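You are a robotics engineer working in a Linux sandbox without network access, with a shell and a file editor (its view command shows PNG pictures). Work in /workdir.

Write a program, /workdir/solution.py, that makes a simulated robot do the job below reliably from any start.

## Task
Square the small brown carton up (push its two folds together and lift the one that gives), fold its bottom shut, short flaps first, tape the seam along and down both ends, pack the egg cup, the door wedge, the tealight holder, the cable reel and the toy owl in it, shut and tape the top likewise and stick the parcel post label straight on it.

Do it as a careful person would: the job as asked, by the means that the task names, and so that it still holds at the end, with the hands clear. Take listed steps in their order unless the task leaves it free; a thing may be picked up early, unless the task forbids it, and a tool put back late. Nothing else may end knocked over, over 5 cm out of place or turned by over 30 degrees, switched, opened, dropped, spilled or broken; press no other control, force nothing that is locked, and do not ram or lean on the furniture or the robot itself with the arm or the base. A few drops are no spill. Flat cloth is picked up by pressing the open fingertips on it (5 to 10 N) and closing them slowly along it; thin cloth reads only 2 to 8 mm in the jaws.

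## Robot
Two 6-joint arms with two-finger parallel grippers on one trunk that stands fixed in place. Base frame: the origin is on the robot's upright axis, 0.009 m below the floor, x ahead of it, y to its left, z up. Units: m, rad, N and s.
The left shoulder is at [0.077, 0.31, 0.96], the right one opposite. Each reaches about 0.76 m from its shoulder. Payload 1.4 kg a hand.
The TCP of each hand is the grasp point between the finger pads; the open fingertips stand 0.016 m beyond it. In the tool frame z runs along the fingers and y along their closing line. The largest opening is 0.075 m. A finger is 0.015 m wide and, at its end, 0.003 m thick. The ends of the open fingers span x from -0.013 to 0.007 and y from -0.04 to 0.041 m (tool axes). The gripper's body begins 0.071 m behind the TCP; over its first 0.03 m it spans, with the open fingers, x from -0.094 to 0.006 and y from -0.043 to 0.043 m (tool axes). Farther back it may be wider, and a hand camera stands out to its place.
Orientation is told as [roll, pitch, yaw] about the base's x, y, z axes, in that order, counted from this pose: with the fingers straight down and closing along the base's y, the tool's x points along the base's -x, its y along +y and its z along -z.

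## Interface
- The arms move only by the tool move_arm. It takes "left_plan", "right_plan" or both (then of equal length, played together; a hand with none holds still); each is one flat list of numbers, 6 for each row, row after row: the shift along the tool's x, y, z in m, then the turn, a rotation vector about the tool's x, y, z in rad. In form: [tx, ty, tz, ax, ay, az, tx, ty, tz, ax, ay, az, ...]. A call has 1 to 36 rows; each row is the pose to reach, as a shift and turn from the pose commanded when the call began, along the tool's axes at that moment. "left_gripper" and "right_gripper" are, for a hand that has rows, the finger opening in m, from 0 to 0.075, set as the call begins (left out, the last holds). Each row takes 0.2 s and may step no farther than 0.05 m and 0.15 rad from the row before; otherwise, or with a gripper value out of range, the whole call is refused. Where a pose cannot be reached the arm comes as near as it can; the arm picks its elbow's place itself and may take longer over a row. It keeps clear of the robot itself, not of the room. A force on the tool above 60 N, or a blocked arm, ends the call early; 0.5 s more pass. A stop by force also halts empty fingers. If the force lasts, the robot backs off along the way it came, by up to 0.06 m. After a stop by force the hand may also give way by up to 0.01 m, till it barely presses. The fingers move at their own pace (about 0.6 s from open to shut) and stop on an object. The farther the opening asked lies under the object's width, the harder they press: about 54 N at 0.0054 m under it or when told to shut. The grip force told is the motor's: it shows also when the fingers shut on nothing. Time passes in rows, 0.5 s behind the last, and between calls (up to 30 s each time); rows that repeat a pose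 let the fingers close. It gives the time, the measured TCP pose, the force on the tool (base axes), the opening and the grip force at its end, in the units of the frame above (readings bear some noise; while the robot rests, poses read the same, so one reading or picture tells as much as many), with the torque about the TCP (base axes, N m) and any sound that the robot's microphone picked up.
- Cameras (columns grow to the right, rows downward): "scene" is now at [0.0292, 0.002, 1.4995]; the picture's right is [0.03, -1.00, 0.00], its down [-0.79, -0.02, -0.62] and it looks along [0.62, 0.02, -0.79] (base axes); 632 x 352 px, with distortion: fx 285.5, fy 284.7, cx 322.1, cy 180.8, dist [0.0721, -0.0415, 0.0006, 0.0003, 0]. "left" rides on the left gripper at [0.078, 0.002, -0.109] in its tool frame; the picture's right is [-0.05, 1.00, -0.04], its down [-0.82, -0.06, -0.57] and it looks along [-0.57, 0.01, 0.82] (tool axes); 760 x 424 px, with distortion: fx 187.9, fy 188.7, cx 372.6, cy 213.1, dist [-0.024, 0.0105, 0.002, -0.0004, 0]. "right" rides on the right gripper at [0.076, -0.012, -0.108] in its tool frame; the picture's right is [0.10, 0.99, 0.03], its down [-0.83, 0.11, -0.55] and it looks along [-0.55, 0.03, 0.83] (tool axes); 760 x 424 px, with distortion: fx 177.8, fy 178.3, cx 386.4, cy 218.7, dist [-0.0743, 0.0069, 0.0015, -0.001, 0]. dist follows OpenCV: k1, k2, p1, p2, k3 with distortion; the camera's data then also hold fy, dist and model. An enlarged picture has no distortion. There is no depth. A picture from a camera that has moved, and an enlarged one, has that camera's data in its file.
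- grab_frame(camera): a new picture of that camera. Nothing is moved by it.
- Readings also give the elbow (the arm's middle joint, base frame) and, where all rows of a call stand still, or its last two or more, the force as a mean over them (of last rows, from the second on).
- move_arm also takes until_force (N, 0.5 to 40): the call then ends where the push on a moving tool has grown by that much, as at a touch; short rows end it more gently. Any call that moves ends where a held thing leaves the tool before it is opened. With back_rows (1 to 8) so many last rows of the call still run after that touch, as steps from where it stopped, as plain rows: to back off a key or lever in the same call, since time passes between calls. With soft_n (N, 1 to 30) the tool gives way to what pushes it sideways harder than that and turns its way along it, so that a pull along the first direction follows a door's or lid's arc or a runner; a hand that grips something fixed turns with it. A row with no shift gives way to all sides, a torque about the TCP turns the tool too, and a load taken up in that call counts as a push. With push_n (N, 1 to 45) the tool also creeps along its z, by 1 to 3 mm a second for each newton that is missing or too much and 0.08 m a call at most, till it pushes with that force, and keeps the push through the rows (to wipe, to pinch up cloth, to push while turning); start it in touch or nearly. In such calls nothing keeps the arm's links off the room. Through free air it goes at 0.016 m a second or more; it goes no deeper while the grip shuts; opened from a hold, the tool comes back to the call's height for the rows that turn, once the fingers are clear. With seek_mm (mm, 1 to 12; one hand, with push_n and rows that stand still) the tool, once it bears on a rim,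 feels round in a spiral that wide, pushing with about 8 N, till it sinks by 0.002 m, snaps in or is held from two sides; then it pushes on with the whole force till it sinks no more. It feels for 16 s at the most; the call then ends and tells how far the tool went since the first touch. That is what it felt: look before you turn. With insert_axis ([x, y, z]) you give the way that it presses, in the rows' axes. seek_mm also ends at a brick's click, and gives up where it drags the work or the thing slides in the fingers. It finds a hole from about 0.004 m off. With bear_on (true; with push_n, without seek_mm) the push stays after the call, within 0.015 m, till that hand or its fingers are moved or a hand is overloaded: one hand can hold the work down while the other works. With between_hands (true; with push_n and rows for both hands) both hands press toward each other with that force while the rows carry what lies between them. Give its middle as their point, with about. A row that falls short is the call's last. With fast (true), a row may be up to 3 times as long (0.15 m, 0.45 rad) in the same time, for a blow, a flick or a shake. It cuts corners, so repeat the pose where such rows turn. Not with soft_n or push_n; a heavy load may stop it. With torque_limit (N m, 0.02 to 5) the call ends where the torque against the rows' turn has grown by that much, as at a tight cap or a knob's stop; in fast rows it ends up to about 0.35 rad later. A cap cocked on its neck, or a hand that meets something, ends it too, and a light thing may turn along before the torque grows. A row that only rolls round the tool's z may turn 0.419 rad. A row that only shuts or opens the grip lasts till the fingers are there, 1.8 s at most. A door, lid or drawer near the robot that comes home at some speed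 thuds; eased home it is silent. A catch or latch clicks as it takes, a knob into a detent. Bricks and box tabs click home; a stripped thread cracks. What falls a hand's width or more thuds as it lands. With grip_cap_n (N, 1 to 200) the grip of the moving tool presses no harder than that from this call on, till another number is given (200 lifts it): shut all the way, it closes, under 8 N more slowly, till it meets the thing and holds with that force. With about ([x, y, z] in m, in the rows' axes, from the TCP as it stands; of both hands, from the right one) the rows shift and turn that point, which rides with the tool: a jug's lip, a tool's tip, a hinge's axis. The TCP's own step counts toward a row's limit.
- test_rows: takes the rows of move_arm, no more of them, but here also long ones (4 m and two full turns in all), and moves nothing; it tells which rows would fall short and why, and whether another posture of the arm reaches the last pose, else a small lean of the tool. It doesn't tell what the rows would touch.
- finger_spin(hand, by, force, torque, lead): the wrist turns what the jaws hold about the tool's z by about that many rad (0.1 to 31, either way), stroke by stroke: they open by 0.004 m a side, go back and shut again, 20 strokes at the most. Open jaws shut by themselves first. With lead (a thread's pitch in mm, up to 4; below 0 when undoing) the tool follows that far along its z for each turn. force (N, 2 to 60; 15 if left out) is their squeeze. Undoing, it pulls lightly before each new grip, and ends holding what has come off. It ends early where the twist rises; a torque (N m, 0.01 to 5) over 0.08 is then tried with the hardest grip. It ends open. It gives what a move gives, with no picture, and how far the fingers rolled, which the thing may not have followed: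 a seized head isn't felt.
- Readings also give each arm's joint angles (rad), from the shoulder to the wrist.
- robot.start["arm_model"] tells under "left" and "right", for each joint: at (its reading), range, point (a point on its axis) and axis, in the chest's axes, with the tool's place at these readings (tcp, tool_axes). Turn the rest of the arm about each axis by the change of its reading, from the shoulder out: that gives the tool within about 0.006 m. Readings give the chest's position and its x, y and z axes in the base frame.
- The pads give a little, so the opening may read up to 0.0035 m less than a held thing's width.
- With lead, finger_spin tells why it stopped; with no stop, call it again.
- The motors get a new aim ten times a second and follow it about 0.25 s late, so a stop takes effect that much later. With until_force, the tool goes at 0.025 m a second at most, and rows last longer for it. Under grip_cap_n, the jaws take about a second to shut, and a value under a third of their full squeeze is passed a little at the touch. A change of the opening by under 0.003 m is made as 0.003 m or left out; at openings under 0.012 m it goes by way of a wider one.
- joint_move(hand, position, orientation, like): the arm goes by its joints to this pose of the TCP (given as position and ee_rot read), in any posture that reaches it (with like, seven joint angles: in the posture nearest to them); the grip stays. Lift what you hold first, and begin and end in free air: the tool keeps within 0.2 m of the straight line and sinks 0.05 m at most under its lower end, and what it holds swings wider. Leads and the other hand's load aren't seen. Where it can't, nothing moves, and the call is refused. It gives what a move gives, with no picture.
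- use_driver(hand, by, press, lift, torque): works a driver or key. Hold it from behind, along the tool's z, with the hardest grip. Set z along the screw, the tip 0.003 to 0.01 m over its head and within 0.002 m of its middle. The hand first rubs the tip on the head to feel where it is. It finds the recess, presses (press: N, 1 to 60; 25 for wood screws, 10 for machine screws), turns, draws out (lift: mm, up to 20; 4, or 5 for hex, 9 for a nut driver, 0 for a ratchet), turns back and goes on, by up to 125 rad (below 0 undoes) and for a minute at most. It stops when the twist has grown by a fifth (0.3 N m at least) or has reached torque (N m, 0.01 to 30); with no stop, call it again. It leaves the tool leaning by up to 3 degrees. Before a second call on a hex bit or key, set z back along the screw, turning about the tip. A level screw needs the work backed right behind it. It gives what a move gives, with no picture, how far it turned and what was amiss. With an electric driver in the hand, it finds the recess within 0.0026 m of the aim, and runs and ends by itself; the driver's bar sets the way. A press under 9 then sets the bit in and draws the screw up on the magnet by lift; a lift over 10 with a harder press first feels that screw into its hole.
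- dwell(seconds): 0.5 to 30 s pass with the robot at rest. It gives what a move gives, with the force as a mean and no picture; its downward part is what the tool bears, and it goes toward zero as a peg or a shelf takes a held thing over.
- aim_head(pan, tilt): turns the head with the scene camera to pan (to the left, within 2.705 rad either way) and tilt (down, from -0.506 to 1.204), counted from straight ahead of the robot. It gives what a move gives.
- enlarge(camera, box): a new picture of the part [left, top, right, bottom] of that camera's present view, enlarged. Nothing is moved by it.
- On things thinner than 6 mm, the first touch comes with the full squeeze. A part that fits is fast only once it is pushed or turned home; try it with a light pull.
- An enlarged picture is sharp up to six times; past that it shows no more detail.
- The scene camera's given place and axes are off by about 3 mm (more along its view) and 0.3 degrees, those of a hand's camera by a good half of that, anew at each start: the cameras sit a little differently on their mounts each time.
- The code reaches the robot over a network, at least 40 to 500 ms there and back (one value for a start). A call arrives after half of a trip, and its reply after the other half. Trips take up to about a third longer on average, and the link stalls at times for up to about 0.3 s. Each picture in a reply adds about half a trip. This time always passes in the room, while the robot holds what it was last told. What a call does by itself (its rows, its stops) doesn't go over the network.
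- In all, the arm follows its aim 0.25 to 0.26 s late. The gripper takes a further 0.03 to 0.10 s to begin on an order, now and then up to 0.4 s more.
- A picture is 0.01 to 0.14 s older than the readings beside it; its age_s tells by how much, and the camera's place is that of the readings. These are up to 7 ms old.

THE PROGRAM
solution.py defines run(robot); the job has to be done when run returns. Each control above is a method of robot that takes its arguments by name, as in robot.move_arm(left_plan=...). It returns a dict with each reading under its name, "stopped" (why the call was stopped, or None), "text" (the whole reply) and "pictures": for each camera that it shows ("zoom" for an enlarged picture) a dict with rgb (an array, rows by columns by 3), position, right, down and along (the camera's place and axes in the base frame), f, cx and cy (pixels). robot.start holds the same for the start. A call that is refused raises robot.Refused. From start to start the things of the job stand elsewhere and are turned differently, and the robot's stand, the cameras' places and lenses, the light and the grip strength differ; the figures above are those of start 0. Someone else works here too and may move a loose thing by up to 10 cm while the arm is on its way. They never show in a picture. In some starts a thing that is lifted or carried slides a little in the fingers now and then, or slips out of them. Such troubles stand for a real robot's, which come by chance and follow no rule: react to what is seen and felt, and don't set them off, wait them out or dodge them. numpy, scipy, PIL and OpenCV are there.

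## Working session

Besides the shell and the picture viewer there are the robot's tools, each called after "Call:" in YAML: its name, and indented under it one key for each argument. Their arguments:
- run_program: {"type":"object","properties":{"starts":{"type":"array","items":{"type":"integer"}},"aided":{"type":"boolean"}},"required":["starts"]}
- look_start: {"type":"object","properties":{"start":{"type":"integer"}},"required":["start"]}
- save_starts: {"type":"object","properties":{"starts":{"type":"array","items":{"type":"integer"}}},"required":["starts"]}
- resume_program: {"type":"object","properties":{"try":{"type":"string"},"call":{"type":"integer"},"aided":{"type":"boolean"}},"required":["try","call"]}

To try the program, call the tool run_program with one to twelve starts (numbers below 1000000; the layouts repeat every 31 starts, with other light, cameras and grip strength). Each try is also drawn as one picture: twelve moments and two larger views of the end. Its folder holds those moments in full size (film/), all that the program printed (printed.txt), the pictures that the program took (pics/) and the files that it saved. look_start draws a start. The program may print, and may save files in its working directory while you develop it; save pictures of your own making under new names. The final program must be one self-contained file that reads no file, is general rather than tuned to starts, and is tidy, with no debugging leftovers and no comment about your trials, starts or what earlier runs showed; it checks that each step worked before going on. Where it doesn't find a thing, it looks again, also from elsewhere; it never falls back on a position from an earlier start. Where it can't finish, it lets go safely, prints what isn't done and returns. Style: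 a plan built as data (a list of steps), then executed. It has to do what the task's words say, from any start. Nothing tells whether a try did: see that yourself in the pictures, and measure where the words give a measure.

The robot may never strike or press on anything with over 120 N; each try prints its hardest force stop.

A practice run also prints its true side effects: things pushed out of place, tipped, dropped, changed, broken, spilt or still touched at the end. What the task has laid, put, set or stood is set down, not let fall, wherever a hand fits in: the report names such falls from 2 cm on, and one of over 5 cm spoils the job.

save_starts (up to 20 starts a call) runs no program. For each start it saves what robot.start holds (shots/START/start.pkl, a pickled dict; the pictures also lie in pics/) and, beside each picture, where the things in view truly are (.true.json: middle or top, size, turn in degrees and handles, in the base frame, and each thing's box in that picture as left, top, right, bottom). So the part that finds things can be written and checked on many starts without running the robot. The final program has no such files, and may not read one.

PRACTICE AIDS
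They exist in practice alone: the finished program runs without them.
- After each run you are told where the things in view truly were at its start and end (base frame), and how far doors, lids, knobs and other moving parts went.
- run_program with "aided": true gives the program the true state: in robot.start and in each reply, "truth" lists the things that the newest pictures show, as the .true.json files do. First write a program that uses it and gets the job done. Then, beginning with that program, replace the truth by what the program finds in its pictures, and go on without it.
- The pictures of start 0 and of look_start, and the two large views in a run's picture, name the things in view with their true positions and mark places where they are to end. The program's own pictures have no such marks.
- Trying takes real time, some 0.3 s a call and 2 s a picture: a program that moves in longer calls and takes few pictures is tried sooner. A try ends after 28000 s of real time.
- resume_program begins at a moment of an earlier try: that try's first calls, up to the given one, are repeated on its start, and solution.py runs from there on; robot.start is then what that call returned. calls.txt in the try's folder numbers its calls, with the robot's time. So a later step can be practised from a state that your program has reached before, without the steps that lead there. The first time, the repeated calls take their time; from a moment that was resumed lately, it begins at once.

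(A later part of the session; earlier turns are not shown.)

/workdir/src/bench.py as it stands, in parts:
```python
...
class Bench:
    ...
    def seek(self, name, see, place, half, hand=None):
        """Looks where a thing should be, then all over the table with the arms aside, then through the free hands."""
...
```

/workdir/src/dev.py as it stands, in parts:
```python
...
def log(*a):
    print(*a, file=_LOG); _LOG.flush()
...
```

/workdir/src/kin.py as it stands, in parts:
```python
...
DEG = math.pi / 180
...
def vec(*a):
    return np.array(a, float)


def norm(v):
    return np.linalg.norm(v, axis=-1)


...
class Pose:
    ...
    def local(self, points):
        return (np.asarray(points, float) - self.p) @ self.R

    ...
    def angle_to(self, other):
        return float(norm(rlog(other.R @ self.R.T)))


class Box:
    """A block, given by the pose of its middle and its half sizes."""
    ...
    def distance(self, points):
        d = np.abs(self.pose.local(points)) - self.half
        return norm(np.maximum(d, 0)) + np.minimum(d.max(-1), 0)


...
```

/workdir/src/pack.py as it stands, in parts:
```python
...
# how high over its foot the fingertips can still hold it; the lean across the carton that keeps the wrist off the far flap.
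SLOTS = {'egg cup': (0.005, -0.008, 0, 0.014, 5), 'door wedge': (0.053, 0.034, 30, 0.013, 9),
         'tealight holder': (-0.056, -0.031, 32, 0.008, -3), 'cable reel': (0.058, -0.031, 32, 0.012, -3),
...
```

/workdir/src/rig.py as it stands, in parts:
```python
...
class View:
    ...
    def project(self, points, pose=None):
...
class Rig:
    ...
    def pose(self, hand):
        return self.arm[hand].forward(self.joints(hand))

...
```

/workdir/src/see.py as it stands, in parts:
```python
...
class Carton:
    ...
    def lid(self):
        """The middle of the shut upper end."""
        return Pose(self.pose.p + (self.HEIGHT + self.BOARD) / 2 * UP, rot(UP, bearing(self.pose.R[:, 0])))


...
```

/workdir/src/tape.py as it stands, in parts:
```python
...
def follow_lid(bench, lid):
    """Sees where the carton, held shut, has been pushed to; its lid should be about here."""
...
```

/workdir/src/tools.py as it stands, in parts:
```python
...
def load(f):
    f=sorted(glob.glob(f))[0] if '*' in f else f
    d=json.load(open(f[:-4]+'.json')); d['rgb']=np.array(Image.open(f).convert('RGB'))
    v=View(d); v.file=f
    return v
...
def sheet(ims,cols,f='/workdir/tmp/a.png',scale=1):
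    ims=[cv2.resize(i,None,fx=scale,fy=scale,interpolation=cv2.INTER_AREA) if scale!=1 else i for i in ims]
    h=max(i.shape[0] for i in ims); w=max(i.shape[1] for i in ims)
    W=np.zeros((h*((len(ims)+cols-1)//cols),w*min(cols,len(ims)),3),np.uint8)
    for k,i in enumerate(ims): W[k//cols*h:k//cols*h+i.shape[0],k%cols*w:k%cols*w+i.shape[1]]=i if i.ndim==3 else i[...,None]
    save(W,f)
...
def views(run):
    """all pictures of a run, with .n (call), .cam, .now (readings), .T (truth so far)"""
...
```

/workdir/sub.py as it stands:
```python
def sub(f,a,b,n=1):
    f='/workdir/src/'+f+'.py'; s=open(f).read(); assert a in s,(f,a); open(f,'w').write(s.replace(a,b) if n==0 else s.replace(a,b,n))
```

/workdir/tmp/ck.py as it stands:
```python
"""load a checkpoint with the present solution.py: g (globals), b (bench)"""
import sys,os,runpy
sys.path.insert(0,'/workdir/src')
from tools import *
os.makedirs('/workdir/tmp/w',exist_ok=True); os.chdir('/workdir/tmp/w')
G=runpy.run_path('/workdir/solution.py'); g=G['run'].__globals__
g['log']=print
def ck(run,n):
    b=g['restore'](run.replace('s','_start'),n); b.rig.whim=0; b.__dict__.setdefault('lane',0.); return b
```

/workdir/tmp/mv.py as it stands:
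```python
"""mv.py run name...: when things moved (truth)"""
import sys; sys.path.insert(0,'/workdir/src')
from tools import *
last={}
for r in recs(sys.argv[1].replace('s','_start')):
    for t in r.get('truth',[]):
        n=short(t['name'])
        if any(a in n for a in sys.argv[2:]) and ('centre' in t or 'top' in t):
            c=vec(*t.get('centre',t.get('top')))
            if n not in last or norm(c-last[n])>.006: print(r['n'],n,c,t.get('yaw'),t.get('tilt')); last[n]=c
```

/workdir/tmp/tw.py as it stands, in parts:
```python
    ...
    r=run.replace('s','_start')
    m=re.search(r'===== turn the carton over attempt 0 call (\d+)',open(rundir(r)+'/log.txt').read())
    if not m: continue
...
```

```bash
cd /workdir && cat > tmp/wd.py <<'E'
from ck import *
import re,math
g['log']=lambda *a:None
out=[]
for d in sorted(glob.glob('/workdir/runs/06[578]_start*')+glob.glob('/workdir/runs/070_start*')):
    R=d.split('/')[-1]; L=open(d+'/log.txt').read(); m=re.search(r'pack the door wedge attempt 0 call (\d+)',L)
    if not m: continue
    ns=[int(n) for n in re.findall(r'^#(\d+) (?:enlarge|grab_frame)[^\n]*\nitem door wedge',L,re.M)]
    b=ck(R.replace('_start','s'),int(m[1])); seen=set()
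    for v in views(R):
        if v.n in ns and 'door wedge' in v.T:
            t=v.T['door wedge']; key=(v.cam,tuple(np.round(t['centre'],2)))
            if key in seen or t['n']!=v.n: continue
            seen.add(key); v.now=None; v.T=t
            out.append((R,dict(v.__dict__,pose=(v.pose.p,v.pose.R),mount=None),b.level,b.rig.bias,(b.tray.pose.p,b.tray.pose.R,b.tray.half)))
pickle.dump(out,open('/workdir/tmp/wedges.pkl','wb')); print(len(out))
E
cat > tmp/wd2.py <<'E'
from ck import *
import math
g['log']=lambda *a:None
def cases():
    for R,d,level,bias,tray in pickle.load(open('/workdir/tmp/wedges.pkl','rb')):
        v=g['View'].__new__(g['View']); v.__dict__.update(d); v.pose=g['Pose'](*d['pose']); tr=g['Box'](g['Pose'](*tray[:2]),tray[2])
        yield R,v,level,bias,(lambda e,p,tr=tr,level=level,c=vec(*d['T']['centre']):(level+.004*(tr.distance(p)<.01)) if norm(p-c)<.1 else None)
if __name__=='__main__':
  n={}; ims=[]
  for R,v,level,bias,floor in cases():
    box=g['see_item'](v,level,'door wedge',floor); t=v.T
    n[v.cam]=n.get(v.cam,0)+1
    if box is None: print(R,v.n,v.cam,'none'); continue
    e=(box.pose.p-bias-t['centre'])*1000; a=g['wrap'](g['bearing'](box.pose.R[:,0])/g['DEG']-t['yaw'],360)
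    if norm(e[:2])>13 or abs(a)>15:
        print(R,v.n,v.cam,np.round(e),round(a),t['tilt'])
        u=v.project(box.pose.p).astype(int); k=int(.06*v.K[0,0]/norm(box.pose.p-v.pose.p)); im=np.pad(v.rgb,((k,k),(k,k),(0,0)))[u[1]:u[1]+2*k,u[0]:u[0]+2*k]
        ims.append(cv2.resize(im,(180,180)))
  print(n); sheet(ims[:24],8)
E
cd tmp; timeout 500 python3 wd.py && python3 wd2.py
```

```text
155
065_start19 409 left [-16.   1.  -1.] -1 0
065_start19 425 right [-19.   5.  -1.] 0 0
065_start2 374 left [-16.   5.  -1.] -1 0
065_start8 10 scene none
065_start8 388 right [ 18. -10.  -1.] 0 0
067_start10 387 right [15.  1.  0.] 1 0
067_start11 416 right [-19.  -5.  -1.] 0 0
067_start12 415 left [-8. 10.  0.] 0 0
067_start12 431 scene [15. -3. -9.] 9 19
067_start3 396 left [-20.   0.   0.] 0 0
067_start3 411 left [-19.  -1.   0.] 0 0
067_start9 574 left [-3. 22. -1.] 0 0
067_start9 590 right [-15.  25.  -1.] 1 0
068_start17 399 left [-22.   3.   1.] 1 0
068_start18 394 right [11. 10.  0.] 1 0
068_start27 402 left [-12.   5.   0.] -1 0
070_start25 401 left [-35. -10.  -2.] -1 0
070_start25 417 right [-26.   9.  -2.] -1 0
070_start28 427 left [-13.   1.   0.] -1 0
070_start30 390 left [14. -3. -1.] 0 0
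070_start50 414 left [-10. -10.  -1.] 0 0
070_start54 562 right [-14.   2.   1.] 0 0
070_start54 568 scene [ 9. -2.  1.] -178 0
070_start58 10 scene none
070_start58 401 left [-17. -10.   0.] 0 0
{'scene': 81, 'left': 37, 'right': 37}
```

```bash
cd /workdir && cat > tmp/e.py <<'E'
from sub import sub
sub('find','''def see_item(view, level, name, floor):
    """A box round the thing; floor(eye, point) gives the height that it would stand at, or None where it cannot be."""''',
'''def see_item(view, level, name, floor, like=None):
    """A box round the thing; floor(eye, point) gives the height that it would stand at, or None where it cannot be.

    A wedge's outline can fit both ways round; then it is taken to point like the given box."""''')
sub('find','''            fits.append((misfit + 0.02 * abs(x[3]), Box(''','''            misfit += 0.003 * bool(long and like and like.pose.angle_to(pose(x)) > 150 * DEG)
            fits.append((misfit + 0.02 * abs(x[3]), Box(''')
sub('bench','''        item = self.seek(name, lambda view: see_item(view, self.level, name, self.floor), place, 0.3, hand)''',
'''        item = self.seek(name, lambda view: see_item(view, self.level, name, self.floor, hand and self.items[name]), place, 0.3, hand)''')
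E
PYTHONPATH=. python3 tmp/e.py; ./lg 070_start24 170 | grep -av '^carton\|^ true\|^gun\|^steer\|^choose' | awk '/tape the bottom seam/,0' | head -44; grep -a -c . /dev/null; sed -n '/^def see_grasp/,/^LABEL_LENGTH/p' src/find.py
```

```text
===== tape the bottom seam from one end attempt 0 call 304 t 1012.7 cpu 64
hover tape gun [-1 -9 0] 0.7
take right tape gun 0.021 0.023 [2 -2 2]
grasp [2.6 4.7 1.8] 0.003
fine [0.2 -0.6 1.3] 0.0001
>> ('holding', ([-0.0846, -0.0107, -0.007 ])) [-0.2 -0.4 -23.2] [-2.4 -0.1 0.3] [0.296, -0.191, 0.869] -97.0 90
held [-111 3 0 109 1 0] 0.92
 !! heard: rip
>> [0.114 -0.003 -0.028] [-0.7 -4.3 -23.2] [3.5 6.2 -1.2] [0.296, -0.191, 0.869] -97.0 90
 !! heard: rip
>> [0.125 0.004 -0.049] [-0.7 -4.3 -23.2] [4.5 7.3 -3 ] [0.296, -0.191, 0.869] -97.0 90
 !! heard: rip
>> [0.101 0.009 0.024] [-0.2 -0.4 -23.2] [-0.7 -0.3 -0.8] [0.296, -0.191, 0.869] -97.0 90
held [-96 0 0 124 0 0] 0.89
 !! heard: rip
>> [0.115 -0.029 -0.030] [-0.2 -1.2 -23.4] [1 1.9 -3.7] [0.296, -0.192, 0.869] -97.0 90
XXXXX the roller has slipped off the edge call 342
>> [-0.2 -1.2 -23.4] [1 1.9 -3.7] [0.296, -0.192, 0.869] -97.0 90
 !! heard: snap
===== tape the bottom seam from one end attempt 1 call 354 t 1157.7 cpu 83
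hover tape gun [5 -2 0] 0.3
take right tape gun 0.021 0.023 [2 -1 2]
grasp [2.6 4.4 1 ] 0.004
fine [0.2 -0.4 0.8] 0.0001
>> ('holding', ([-0.0766, -0.005 , -0.002 ])) [0 0.2 -22.4] [-1.6 -0.4 0.6] [0.295, -0.191, 0.869] -97.0 90
held [-111 -2 0 109 -1 0] 0.91
 !! heard: rip
>> [0.115 -0.003 -0.030] [-0.3 -4 -22.6] [2.1 5.4 0.7] [0.295, -0.191, 0.869] -97.0 90
 !! heard: rip
>> [0.124 0.004 -0.050] [-0.3 -4 -22.6] [4.2 7.4 -3.6] [0.295, -0.191, 0.869] -97.0 90
 !! heard: rip
>> [0.103 0.008 0.024] [0.1 -0.4 -23.1] [0.7 0.1 -1.9] [0.295, -0.191, 0.869] -97.0 90
held [-97 0 0 123 0 0] 0.90
 !! heard: rip
>> [0.116 -0.026 -0.029] [0.1 -1.2 -23.2] [0.8 1.9 -3.7] [0.295, -0.191, 0.869] -97.0 90
XXXXX the roller has slipped off the edge call 376
>> [0.1 -1.2 -23.2] [0.8 1.9 -3.7] [0.295, -0.191, 0.869] -97.0 90
 !! heard: snap
===== tape the bottom seam from one end attempt 2 call 388 t 1233.6 cpu 86
hover tape gun [4 -2 0] 1.2
take right tape gun 0.021 0.023 [1 -2 1]
grasp [2.4 5.6 0.6] 0.005
fine [0.2 -0.5 -0.7] 0.0001
>> ('holding', ([-0.0781, -0.0049, -0.001])) [0.1 -0.4 -22.4] [-2.3 -0.3 0.4] [0.294, -0.191, 0.869] -97.0 90
0
def see_grasp(close, far, level, hand, grasp):
    """What has become of this grasp: the head sees whether the gun has slid far in the jaws, the hand's camera a small slide."""
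    def slid(x):
        return grasp * Pose([x[0], 0, x[1]], rotv([sum(x[3:4]), 10 * x[2], sum(x[4:])]))

    def gain(x):
        return (tally(hand * slid(x).inv()) * GUN_GAINS).sum()

    tally = gun_tally(far, level)
    x = climb(gain, max(itertools.product(np.arange(-0.1, 0.015, 0.01), (0, -0.012), np.arange(-0.03, 0.11, 0.01)), key=gain))
    log('grasp', np.round(x * vec(1000, 1000, 573), 1), '%.3f' % norm(slid(x).local(AXLE) - grasp.local(AXLE)))  # DEV
    blues = outlines(opened(coloured(close, level, BLUE), 3))
    if blues and norm(slid(x).local(AXLE) - grasp.local(AXLE)) < 0.025:
        close.arms = np.zeros((0, 3)), np.zeros(0)
        x, _ = fit_hulls(close, [Patch(close, max(blues, key=cv2.contourArea), level)],
                         lambda x: [(hand * slid(x).inv()).at(HUB)], vec(.01, .005, .05, .02, .02))
        log('fine', np.round(x[:3] * vec(1000, 1000, 573), 1), '%.4f' % _)  # DEV
    return slid(x)


# The label's axes: the origin in its middle, x from the end that is pinched to the other and z out of its print.
LABEL_LENGTH, LABEL_WIDTH, FEEDER_HEIGHT = 0.114, 0.076, 0.075
```

```bash
cd /workdir && cat > tmp/co.py <<'E'
import re,glob,sys,numpy as np
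num=lambda s:[float(x) for x in re.findall(r'-?\d+\.?\d*(?:e-?\d+)?',s)]
for d in sorted(sum((glob.glob('/workdir/runs/%s_start*'%r) for r in sys.argv[1:]),[])):
    L=[l for l in open(d+'/log.txt') if l.startswith(('>>','held','XXXXX'))]; out=[]
    for i,l in enumerate(L):
        if 'holding' in l and i+7<len(L) and L[i+5].startswith('held') and L[i+6].startswith('>>'):
            a=num(L[i+2])[0]*1000; h=num(L[i+5]); c=np.array(num(L[i+6])[:3])*1000; t0,t1=num(L[i+2]),num(L[i+4])
            out.append('%+.0f(mv%+.0f)>%.0f,%.0f%s'%((h[0]+h[3])/2,-(t1[10]-t0[10])*1000,c[0],c[2],' SLIP' if 'slipped off the e' in L[i+7] else ''))
    print(d.split('/')[-1][1:].replace('_start','s'),'  '.join(out[:7]))
E
python3 tmp/co.py 068 070
```

```text
68s0 -9(mv-22)>102,8  -15(mv-39)>98,10
68s1 +7(mv-0)>98,7  +7(mv-0)>98,7  +5(mv-0)>95,6  +4(mv-0)>94,6
68s16 +4(mv-0)>99,10  +5(mv-0)>98,9
68s17 -2(mv-0)>98,10  +2(mv-0)>99,12  +3(mv-0)>99,14  +3(mv-0)>95,14
68s18 +6(mv-0)>98,13  +5(mv-0)>98,13  +3(mv-0)>97,12  +5(mv-0)>97,13
68s20 +0(mv-0)>98,6  +1(mv-0)>97,8  +0(mv-0)>96,7  -1(mv-0)>95,8
68s21 +6(mv-0)>99,9  +5(mv-0)>99,6  +3(mv-0)>99,9  +3(mv-0)>97,10
68s22 
68s24 +13(mv+1)>114,-23 SLIP  +14(mv-0)>113,-26 SLIP
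68s25 +8(mv-0)>97,10  +8(mv-0)>100,11
68s26 +3(mv-0)>98,9  +1(mv-0)>98,9  +2(mv-0)>98,10  +2(mv-0)>96,9
68s27 +3(mv-0)>99,7  +3(mv-0)>98,8  +0(mv-0)>97,8  +1(mv-0)>96,8
70s16 +4(mv-0)>98,10  +5(mv-0)>98,11  +3(mv-0)>96,11  +4(mv-0)>97,11
70s22 +9(mv-0)>99,5  +10(mv-0)>96,5  +7(mv-0)>98,7  +9(mv-0)>96,7
70s24 +14(mv-0)>116,-30 SLIP  +13(mv-0)>117,-30 SLIP  +13(mv-0)>117,-28 SLIP  +15(mv-0)>115,-34 SLIP  +11(mv-0)>101,2  +11(mv-0)>100,3  +12(mv-0)>112,-4
70s25 +5(mv-0)>99,10  +7(mv-0)>98,10  +5(mv-0)>98,11  +7(mv-0)>99,11
70s28 +3(mv-0)>96,10  +3(mv-0)>96,9  +4(mv-0)>96,9  +3(mv-0)>96,9  +2(mv-0)>98,9
70s29 +6(mv-0)>97,4  +5(mv-0)>93,6  +3(mv-0)>90,4  +2(mv-0)>92,7
70s30 +2(mv-0)>99,9  +2(mv-1)>98,9  +0(mv-0)>99,8  -1(mv-0)>99,8
70s31 -12(mv-35)>104,9  -18(mv-37)>98,9  +4(mv-1)>97,9  +4(mv-0)>97,10
70s36 +5(mv-0)>100,11  +6(mv-0)>100,12  +4(mv-0)>99,12  +4(mv-0)>100,13
70s50 -10(mv-39)>99,10  -17(mv-43)>99,9
70s54 -29(mv-39)>97,11  +3(mv-0)>99,13  -34(mv-40)>98,12  -34(mv-40)>96,12  +3(mv-0)>98,11  +2(mv-0)>98,12  +2(mv-0)>99,12
70s58 +4(mv-0)>97,10  +4(mv-0)>97,10  +0(mv-0)>97,11  +0(mv-0)>98,11
```

```bash
cd /workdir && cat > tmp/e.py <<'E'
from sub import sub
sub('tape','''    lid = follow_lid(bench, lid)
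    for _ in range(3):''','''    felt, lid = lid, follow_lid(bench, lid)
    corner -= np.clip(felt.local(lid.p)[0] - 0.005, 0, 0.012) + 0.001 * bench.attempt
    for _ in range(3):''')
sub('tape','height > -0.004','height > -0.01')
E
PYTHONPATH=. python3 tmp/e.py; A='lw|.tf' ./lg 070_start54 190 | grep -av '^carton\|^ true\|^gun\|^steer\|heard' | awk '/tape the bottom seam/,0' | head -42 | grep -av '^hover\|^take\|^grasp\|^fine'
```

```text
===== tape the bottom seam from one end attempt 0 call 219 t 785.3 cpu 26
choose lay_strip l [0, 55] 0.40 
>> ('holding', ([-0.0784, -0.0018, -0.006])) [-0.4 -0.1 -22.9] [-0.3 -0.1 -0.3] [0.329, -0.208, 0.864] -97.0 90 btf=1? ftf=0? ltf=1 lw=91 rtf=0?
held [-111 -3 0 109 -1 0] 0.95
>> [0.094 -0.007 -0.024] [-0.3 -1.2 -22.7] [0.2 3.7 -1.6] [0.328, -0.175, 0.864] -98.0 90 btf=1? ftf=0? ltf=1 lw=91 rtf=0?
>> [0.092 -0.012 -0.047] [-0.3 -1.2 -22.7] [2.9 4.3 -2.4] [0.33, -0.152, 0.864] -98.0 90 btf=1? ftf=0? ltf=1 lw=91 rtf=0?
>> [0.100 0.008 0.023] [0 1.6 -23.6] [-3.7 -0.7 2.1] [0.331, -0.136, 0.864] -98.0 90 btf=1? ftf=0? ltf=1 lw=91 rtf=0?
held [-139 -4 0 81 -8 0] 0.84
>> [0.096 0.008 0.011] [-0.1 0.4 -23.8] [0.2 0.5 -8 ] [0.331, -0.136, 0.864] -98.0 90 btf=1? ftf=0? ltf=1? lw=91 rtf=0?
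aside 3 lane 0
>> [-0.018 0.011 0.010] [-0.2 -0.5 -24.3] [-4 1.6 -4.5] [0.331, -0.136, 0.864] -98.0 90 btf=1? ftf=0? ltf=1? lw=91 rtf=0?
>> [-0.010 0.004 0.147] [-0.3 -0.1 -24.1] [0 0.7 -0.9] [0.331, -0.136, 0.864] -98.0 90 btf=1? ftf=0? ltf=1? lw=91 rtf=0?
tape [0.31 0.31 0.31 0.31 0.31 0.31 0.31 0.31 0.31 0.31 0.31 0.31]
tape [0 -0.01 -0.01 -0.01]
XXXXX the tape has not stuck to the end call 257
>> [-0.1 -0.4 -0.6] [-0.1 -0.4 4 ] [0.331, -0.136, 0.864] -98.0 90 btf=0 ftf=0? ltf=1? lw=91? rtf=0
===== tape the bottom seam from one end attempt 1 call 260 t 892.3 cpu 30
choose lay_strip l [10, 45] 0.40 
>> ('holding', ([-0.0772, -0.005 , -0.002])) [-0.1 0 -21.9] [0.6 0.1 -0.4] [0.325, -0.201, 0.864] -94.0 90 btf=0? ftf=0? ltf=1 lw=91 rtf=0?
held [-110 0 0 110 -1 0] 0.89
>> [0.123 0.003 -0.025] [-0.4 -3.8 -21.9] [2 7.2 -3.1] [0.325, -0.201, 0.864] -94.0 90 btf=0? ftf=0? ltf=1 lw=91 rtf=0?
>> [0.125 0.005 -0.049] [-0.4 -3.8 -21.9] [2.3 7.6 -3.7] [0.325, -0.201, 0.864] -94.0 90 btf=0? ftf=0? ltf=1 lw=91 rtf=0?
>> [0.102 0.006 0.023] [-0.1 -0.3 -22.5] [-3.5 -0.8 1.9] [0.325, -0.201, 0.864] -94.0 90 btf=0? ftf=0? ltf=1 lw=91 rtf=0?
held [-107 0 0 113 0 0] 0.84
>> [0.099 0.007 0.012] [-0.1 -0.7 -22.2] [0.2 0.7 -8.4] [0.325, -0.201, 0.864] -94.0 90 btf=0? ftf=0? ltf=1 lw=91 rtf=0?
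aside -3 lane -2
>> [-0.030 0.010 0.012] [-0.1 -0.7 -22.2] [-0.7 0.8 -7.1] [0.325, -0.201, 0.864] -94.0 90 btf=0? ftf=0? ltf=1 lw=91 rtf=0?
>> [-0.009 0.008 0.152 ] [-0.1 -0.3 -22.5] [-0.3 0.4 -0.9] [0.325, -0.201, 0.864] -94.0 90 btf=0? ftf=0? ltf=1 lw=91 rtf=0?
tape [0.31 0.31 0.31 0.31 0.31 0.31 0.31 0.31 0.31 0.31 0.31 0.31]
tape [0.29 0.3 0.3 0.3 ]
===== turn the carton end for end attempt 0 call 308 t 1029.6 cpu 35
tape [0.31 0.31 0.31 0.31]
tape [0 0 -0.01 -0.01]
tape [0.3 0.29 0.29 0.29]
```

```bash
cd /workdir && cat > tmp/co2.py <<'E'
import re,glob,sys,numpy as np,collections
num=lambda s:[float(x) for x in re.findall(r'-?\d+\.?\d*(?:e-?\d+)?',s)]
T=collections.defaultdict(list)
for d in sorted(sum((glob.glob('/workdir/runs/%s_start*'%r) for r in sys.argv[1:]),[])):
    L=[l for l in open(d+'/log.txt') if l.startswith(('>>','held','XXXXX','choose lay_strip'))]
    for i,l in enumerate(L):
        if 'holding' in l and i+7<len(L) and L[i+5].startswith('held') and L[i-1].startswith('choose'):
            t0,t1=num(L[i]),num(L[i+4]); f=num(L[i+3])
            T[tuple(num(L[i-1])[:2])].append('%s%s:%.0f/%.0f'%(d.split('start')[-1],'b' if t0[11]>.83 else 't',(t1[10]-t0[10])*1000,-f[4]))
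for k in sorted(T): print(k,*T[k][:40])
E
python3 tmp/co2.py 065 067 068 070
```

```text
(0.0, 35.0) 10t:0/4 10t:0/4 12t:1/5 3t:0/4 3t:0/4 4t:0/4 6t:0/4 6t:0/4 18t:0/4 18t:0/4 20t:0/4 20t:0/4 21t:0/4 21t:0/5 27t:0/4 22t:0/4 22t:0/4 24b:0/1 24b:0/1 24b:0/2 28t:0/4 28t:0/4 29t:0/4 29t:0/5 58t:0/4 58t:0/4
(0.0, 45.0) 10b:0/4 10b:0/5 11b:0/4 11t:0/4 11t:0/4 12b:0/4 12b:0/4 12t:0/4 12t:0/4 14t:0/5 14t:0/5 14t:0/5 16t:0/4 16t:0/4 3b:0/4 3b:0/4 4b:0/4 4t:-1/4 6b:0/4 6b:0/4 9b:1/4 9b:0/3 9t:0/5 9t:0/4 1t:0/4 16b:0/4 17b:0/2 17b:0/1 17t:0/3 17t:0/2 18b:0/3 18b:0/4 20b:0/4 20b:0/4 21b:0/4 21b:0/4 24b:-1/4 24b:0/3 26t:0/4 27b:0/4
(0.0, 55.0) 1b:0/1 1b:1/2 11b:1/1 14b:0/1 14b:1/0 9b:5/1 9b:9/1 9b:10/0 9b:9/1 1b:0/1 16b:0/1 25b:0/3 25b:0/2 26b:0/1 26b:0/1 16b:0/1 16b:0/1 25b:0/1 30b:1/1 54b:72/1 54b:74/1 54b:74/1
(0.0, 65.0) 0b:54/1 0b:34/1 0b:54/1
(10.0, 45.0) 16b:0/4 16b:0/5 4b:0/5 1b:0/4 1t:0/5 26t:0/4 27t:0/4 25b:0/4 29b:0/5 31t:1/4 31t:0/4 36b:0/4 54b:0/4 54b:0/4
(10.0, 55.0) 30b:0/0 31b:58/0 50b:40/-0 50b:59/0
(20.0, 55.0) 0b:35/-1 31b:50/-1
```

```bash
cd /workdir && cat > tmp/e.py <<'E'
from sub import sub
sub('tape','abs(turn) / 60 + abs(tilt - 40) / 50 for turn in (0, 10, 20, 30) for tilt in (35, 45, 55, 65)}','turn / 60 + (tilt - 40) ** 2 / 200 for turn in (0, 10, 20, 30) for tilt in range(35, 66, 5)}')
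E
PYTHONPATH=. python3 tmp/e.py; cd tmp; python3 mv.py 070s29 tray 2>&1 | head -20; python3 mv.py 070s50 tray | head; cd ..; grep -a 'spots' runs/070_start29/log.txt runs/070_start50/log.txt; grep -a -B4 'out of reach, appr' runs/070_start{29,24,31}/log.txt | grep -av 'true\|carton\|^--' | cut -d/ -f2- | cut -c1-230 | sed 's/log.txt//; s/hand out of reach, approached as far as the arm can//' | awk 'NR<=12 || /start24|start31/'
```

```text
16 order tray [0.522 0.042 0.739] 106.0 0
581 order tray [0.54  0.063 0.739] 106.0 0
585 order tray [ 0.466 -0.008  0.739] 93.0 0
666 order tray [0.472 0.    0.739] 91.0 0
16 order tray [0.6   0.109 0.743] -166.0 0
107 order tray [0.605 0.131 0.743] -169.0 0
runs/070_start29/log.txt:table [0.2038 -1.0106 0.7339 | -180.0 0.0 176.6] spots [ 0.36  -0.215] [ 0.37  -0.335]
runs/070_start50/log.txt:table [0.3701 -0.9499 0.7448 | -180.0 0.0 -179.0] spots [ 0.465 -0.19 ] [ 0.455 -0.31 ]
070_start29/-     r [0.2678 -0.3027 0.8425 | 59.2 65.1 -53.5] F[-3.1, -3.0, -0.4] w0.0000
070_start29/-#238 move_arm t=837.3 
070_start29/-     l [0.4671 -0.1090 0.8452 | -71.8 -43.9 -16.0] F[-1.4, 0.4, 0.8] w0.0006
070_start29/-     r [0.2570 -0.3143 0.8411 | 59.4 63.6 -53.5] F[-0.3, 1.0, 1.0] w0.0000
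070_start29/:     !! right : row 5 (row 5: the arm would meet the robot's body; short by 0.01 m and 0.0 rad)
070_start29/-     l [0.4678 -0.1087 0.8449 | -71.8 -43.9 -16.0] F[-1.1, 0.8, 0.9] w0.0006
070_start29/-     r [0.2568 -0.3133 0.8410 | 59.3 63.6 -53.2] F[0.0, -0.3, 0.4] w0.0000
070_start29/-#241 move_arm t=839.8 
070_start29/-     r [0.2564 -0.3135 0.8408 | 59.1 63.6 -53.3] F[-0.1, 0.4, 0.1] w0.0000
070_start29/:     !! right : row 3 (row 3: the arm would meet the robot's body; short by 0.011 m and 0.0 rad)
070_start29/-     l [0.4667 -0.0916 0.9074 | -71.2 -43.2 -16.9] F[-0.4, 0.3, -0.3] w0.0006
070_start29/-     r [0.2564 -0.3135 0.8408 | 59.1 63.6 -53.3] F[0.1, -0.3, 0.3] w0.0000
070_start24/-     r [0.3464 -0.3278 0.8507 | 55.6 65.8 -56.4] F[0.3, -3.1, -0.8] w0.0000
070_start24/-#597 move_arm t=1741.0 
070_start24/-     l [0.4517 -0.0952 0.8557 | -76.6 -21.3 -9.3] F[0.0, 4.0, 1.3] w0.0000
070_start24/-     r [0.2764 -0.2814 0.8550 | 57.2 65.5 -55.9] F[-2.7, -4.3, -1.6] w0.0000
070_start24/:     !! right : row 10 (row 10: the arm would meet the robot's body; short by 0.004 m and 0.0 rad)
070_start31/-#460 move_arm t=1411.2 {'left_gripper': 0.075}
070_start31/-     l [0.4821 -0.0904 0.7837 | 9.4 -16.0 -137.5] F[-0.5, 1.3, 0.1] w0.0746
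070_start31/-#461 move_arm t=1412.0 
070_start31/-     l [0.4821 -0.0904 0.7837 | 9.4 -16.0 -137.5] F[-1.6, 0.3, 0.7] w0.0746
070_start31/:     !! left : row 1 (row 1: the arm can't take that pose from this posture; short by 0.009 m and 0.035 rad)
```

```bash
cd /workdir && sed -n '/    def balls/,/    def commands/p' src/rig.py | head -70; sed -n '/    def park/,$p' src/rig.py
```

```text
    def balls(self, hand, q=None, opening=None):
        return self.arm[hand].balls(self.joints(hand) if q is None else q,
                                    self.width(hand) if opening is None else opening, self.held[hand])

    def room(self, hand, q, opening=None, ignore=()):
        """For each of these postures, how far the arm stays from the obstacles, the other arm and itself."""
        middles, radii = self.balls(hand, q, opening)
        boxes = [box for name, boxes in self.obstacles.items() if name not in ignore for box in boxes]
        things = np.delete(np.min([box.distance(middles) for box in boxes], 0) - radii, Arm.SHOULDER, 1)
        own = norm(middles[:, Arm.OUTRIGGERS, None] - middles[:, None, Arm.UPPER]) - radii[Arm.OUTRIGGERS, None] - radii[Arm.UPPER]
        room = np.minimum(things.min(1), own.min((1, 2)) + 0.02)
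        return room if 'arm' in ignore else np.minimum(room, self.apart((middles, radii), self.balls(OTHER[hand])))

    def apart(self, mine, theirs):
        """The gap between the arms' balls, less the berth that the robot insists on round its links."""
        a, b = (np.r_[radii[:18] - 0.01, radii[18:-9], radii[-9:] + self.berth] for _, radii in (mine, theirs))
        return ((norm(mine[0][:, :, None] - theirs[0]) - b).min(-1) - a).min(-1)

    def route(self, hand, start, goal, opening=None, margin=0.02):
        """Postures that lead from start to goal clear of everything: two random trees, then short cuts."""
        ends = np.array([start, goal])
        at_ends = np.minimum(self.room(hand, ends, opening) - 0.002, margin)
        weights = vec(1, 1, 1, 0.6, 0.6, 0.4)

        def line(a, b):
            return np.linspace(a, b, 2 + int(np.abs((b - a) * weights).sum() / 0.06))

        def clear(a, b):
            q = line(a, b)
            need = (at_ends + 0.04 * norm((q[:, None] - ends) * weights)).min(1)
            return np.all(self.room(hand, q, opening) >= np.minimum(need, margin))

        def rising(end):
            """The first branches lead straight up from an end, as far as there is room."""
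            arm = self.arm[hand]
            q, slack = arm.inverse([arm.forward(ends[end]).moved(z * UP) for z in np.linspace(0.015, 0.12, 8)])
            free = np.cumprod((slack > 0.05) & (self.room(hand, q, opening) > min(at_ends[end], 0.008))).sum()
            return [[ends[end], *q[:count]] for count in range(free + 1)]

        random = self.random
        low, high = np.maximum(Arm.LOW + [0, .3, .5, .1, .1, .1], ends.min(0) - 0.9), np.minimum(Arm.HIGH - .1, ends.max(0) + 0.9)
        trees, way = (rising(0), rising(1)), [start, goal] if clear(start, goal) else None
        for attempt in range(0 if way else 1500):
            mine, theirs = trees if attempt % 2 else trees[::-1]
            target = low + (high - low) * random.random(6)
            branch = min(mine, key=lambda b: norm((b[-1] - target) * weights))
            new = branch[-1] + (target - branch[-1]) * min(1, random.uniform(0.1, 0.6) / norm((target - branch[-1]) * weights))
            if clear(branch[-1], new):
                mine.append(branch + [new])
                facing = min(theirs, key=lambda b: norm((b[-1] - new) * weights))
                if clear(new, facing[-1]):
                    way = (mine[-1] + facing[::-1])[::1 if attempt % 2 else -1]
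                    break
        if way is None:
            raise NoWay('the %s arm finds no free way' % hand)
        for _ in range(40 if len(way) > 2 else 0):
            i, j = sorted(random.choice(len(way) - 1, 2, replace=False))
            a, b = (way[k] + random.random() * (way[k + 1] - way[k]) for k in (i, j))
            if clear(a, b):
                way[i + 1:j + 1] = [a, b]
        return np.vstack([np.linspace(a, b, 2 + int(np.abs(b - a).max() / 0.1))[1:] for a, b in zip(way, way[1:])])

    def travel(self, hand, goal, opening=None):
        """Goes through free air to a pose, and sets the fingers on the way."""
        arm = self.arm[hand]
        goal = arm.reachable(goal)
        q = arm.inverse([self.aim[hand], goal])[0]
        way = self.route(hand, q[0], q[1], max(self.width(hand), opening or 0))
        path = [arm.forward(posture) for posture in way[:-1]] + [goal]
        self.move({hand: path}, None if opening is None else {hand: opening}, step=0.048, turn=0.14, rest=1)
    def park(self, *hands):
        for hand in hands or [h for h in HANDS if self.held[h] is None]:
            if norm(self.aim[hand].p - PARK[hand].p) > 0.02:
                self.travel(hand, PARK[hand])
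```

```bash
cd /workdir && grep -n "stand" src/rig.py | cut -c1-260; sed -n '/^class Arm/,/def joints/p' src/kin.py | head -32; sed -n '/    def balls/,$p' src/kin.py;  awk '/^#574 /,/^#587 /' runs/070_start29/log.txt | grep -av '^carton\|^  true\|^viewing' | sed -E 's/ ?\b[a-z]{2,3}:-?[0-9]+\??//g' | cut -c1-150; grep -a '=====' runs/070_start29/log.txt | sed -n '24,32p' | cut -c1-70
```

```text
70:        self.obstacles = {'stand': [Box(Pose([0.045, 0, 0.6]), (0.115, 0.41, 0.295)),
class Arm:
    """An arm's kinematics. Its joints: swivel, shoulder, elbow, wrist pitch, wrist yaw and roll."""
    LINKS = np.array([[0.02, 0, 0], [0, 0, 0.264], [0.245, 0, 0.06], [0, 0, -0.074], [0, 0, 0], [-0.044, 0, -0.1663]])
    SHAFTS = (2, 1, 1, 1, 0, 2)
    ZERO = vec(0, 0, 1, 1, 0, 0) * math.pi / 2
    LOW = vec(-2.5, -1.536, 0.035, -1.536, -1.536, -2.059)
    HIGH = vec(2.5, 2.059, 3.054, 1.536, 1.536, 2.059)
    STIFFNESS = vec(80, 80, 80, 10, 10, 10)
    FRICTION = vec(0.3, 1.2, 0.8, 0.05, 0.07, 0.04)
    WAYS = unit([way for way in itertools.product((-1, 0, 1), repeat=3) if any(way)])
    # balls (x, y, z, radius) that cover a finger and the rest of the hand, in the tool's axes
    FINGER = np.array([[0, .002, .011, .006], [-.004, .003, -.001, .009], [-.001, .006, -.018, .010],
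                       [-.018, .005, -.014, .010], [-.005, .009, -.036, .013], [-.033, .008, -.03, .012],
                       [-.008, .014, -.058, .016], [-.048, .012, -.048, .014], [-.072, .014, -.066, .016]])
    HAND = np.array([[x, y, -.088, .02] for x in (-.008, -.043, -.078) for y in (-.027, 0, .027)] +
                    [[-.044, 0, -.12, .032], [-.044, 0, -.166, .045], [.015, 0, -.125, .012],
                     [.045, 0, -.125, .012], [.085, 0, -.122, .028]])
    # among all the balls: the camera and what is held, those at the shoulder and those from there to past the elbow
    OUTRIGGERS, SHOULDER, UPPER = slice(31, -9), slice(-9, -7), slice(-9, -2)

    def __init__(self, hand):
        self.side = 1 if hand == 'right' else -1
        self.shift = np.zeros(3)

    @property
    def base(self):
        return vec(0.06, -0.3 * self.side, 0.96) + self.shift

    def joints(self, reading):
    def balls(self, q, opening, held=None):
        """Middles and radii of balls that cover the fingers (first), the hand, what it holds and the links."""
        p, R, points, _ = self.chain(q)
        finger = self.FINGER + [0, opening / 2, 0, 0]
        local = np.vstack([finger, finger * [1, -1, 1, 1], self.HAND] + ([] if held is None else [held]))
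        middles = [p[..., None, :] + np.einsum('...ij,kj->...ki', R, local[:, :3])]
        for joint, shares in ((1, (0.0, 0.25, 0.5, 0.75, 1.0)), (2, (0.25, 0.5, 0.75, 1.0))):
            a, b = points[..., joint, None, :], points[..., joint + 1, None, :]
            middles.append(a + vec(*shares)[:, None] * (b - a))
        return np.concatenate(middles, -2), np.r_[local[:, 3], .055, .05, .045, .045, .06, .065, .05, .04, .045]
#574 enlarge t=None {'camera': 'scene', 'box': [212, 120, 439, 247]}
>>  [-0.   0.2  1.3] [-0.3 -1.6  5.9] [0.342, -0.113, 0.789] 63.0 90
#575 move_arm t=1768.3 
     l [0.2542 -0.2231 0.8291 | 22.9 -43.9 -78.9] F[0.1, 0.5, 0.2] w0.0000
     r [0.4654 -0.2350 0.9320 | 2.0 5.0 -95.7] F[0.9, -0.3, 0.5] w0.0000
#576 move_arm t=1771.0 
     r [0.4667 -0.2322 1.0218 | 3.3 4.9 -94.5] F[1.0, 0.7, 0.2] w0.0000
#577 move_arm t=1779.3 
     l [0.1002 0.5204 1.0001 | 0.3 -0.0 74.4] F[0.8, -0.3, -1.5] w0.0000
#578 move_arm t=1780.2 
     l [0.1002 0.5204 1.0001 | 0.3 -0.0 74.4] F[0.3, -0.7, -0.4] w0.0000
#579 move_arm t=1784.8 
     r [0.1059 -0.5209 1.0049 | -0.3 -0.1 -73.4] F[0.7, -0.3, 0.5] w0.0000
#580 enlarge t=None {'camera': 'scene', 'box': [198, 113, 453, 254]}
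===== fold the long top flaps attempt 1 call 580 t 1784.8 cpu 67
steer 0.9 l 1,1,0 r 1,1,1
#581 move_arm t=1791.1 {'left_gripper': 0.0}
     l [0.4803 -0.0146 0.8193 | -75.8 -21.8 5.7] F[-0.9, 0.4, 2.0] w0.0000
#582 move_arm t=1794.2 {'right_gripper': 0.0}
     r [0.3454 -0.2819 0.8147 | 53.1 38.5 -27.8] F[-0.1, 0.7, 1.4] w0.0000
#583 enlarge t=None {'camera': 'scene', 'box': [198, 112, 453, 254]}
#584 move_arm t=1796.2 
     l [0.4676 -0.0343 0.8202 | -76.2 -22.0 4.8] F[2.7, 3.1, -1.1] w0.0000
     r [0.3556 -0.2612 0.8123 | 53.4 39.8 -28.2] F[-2.2, -5.1, 0.4] w0.0000
#585 move_arm t=1799.9 
     l [0.3752 -0.0820 0.8210 | -76.3 -23.9 -5.9] F[0.7, 6.6, 2.0] w0.0000
     r [0.3523 -0.3369 0.8179 | 46.1 17.7 -19.1] F[-1.7, -3.5, 0.9] w0.0000
#586 move_arm t=1801.6 
     l [0.3610 -0.0601 0.8141 | -75.6 -21.7 -8.7] F[0.7, -1.0, -1.2] w0.0000
     r [0.3593 -0.3626 0.8174 | 46.3 16.5 -19.0] F[-0.4, 1.5, 0.7] w0.0000
#587 enlarge t=None {'camera': 'scene', 'box': [225, 122, 480, 264]}
===== fold the long top flaps attempt 1 call 580 t 1784.8 cpu 67
===== fold the long top flaps attempt 2 call 597 t 1854.2 cpu 84
===== tape the top seam from one end attempt 0 call 621 t 1948.8 cpu 8
===== turn the carton end for end attempt 0 call 659 t 2049.0 cpu 91
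===== turn the carton end for end attempt 1 call 674 t 2087.5 cpu 101
===== tape the top seam from the other end attempt 0 call 694 t 2147.1
===== stick the label on attempt 0 call 734 t 2251.8 cpu 109
===== put the tape gun back attempt 0 call 764 t 2343.6 cpu 110
```

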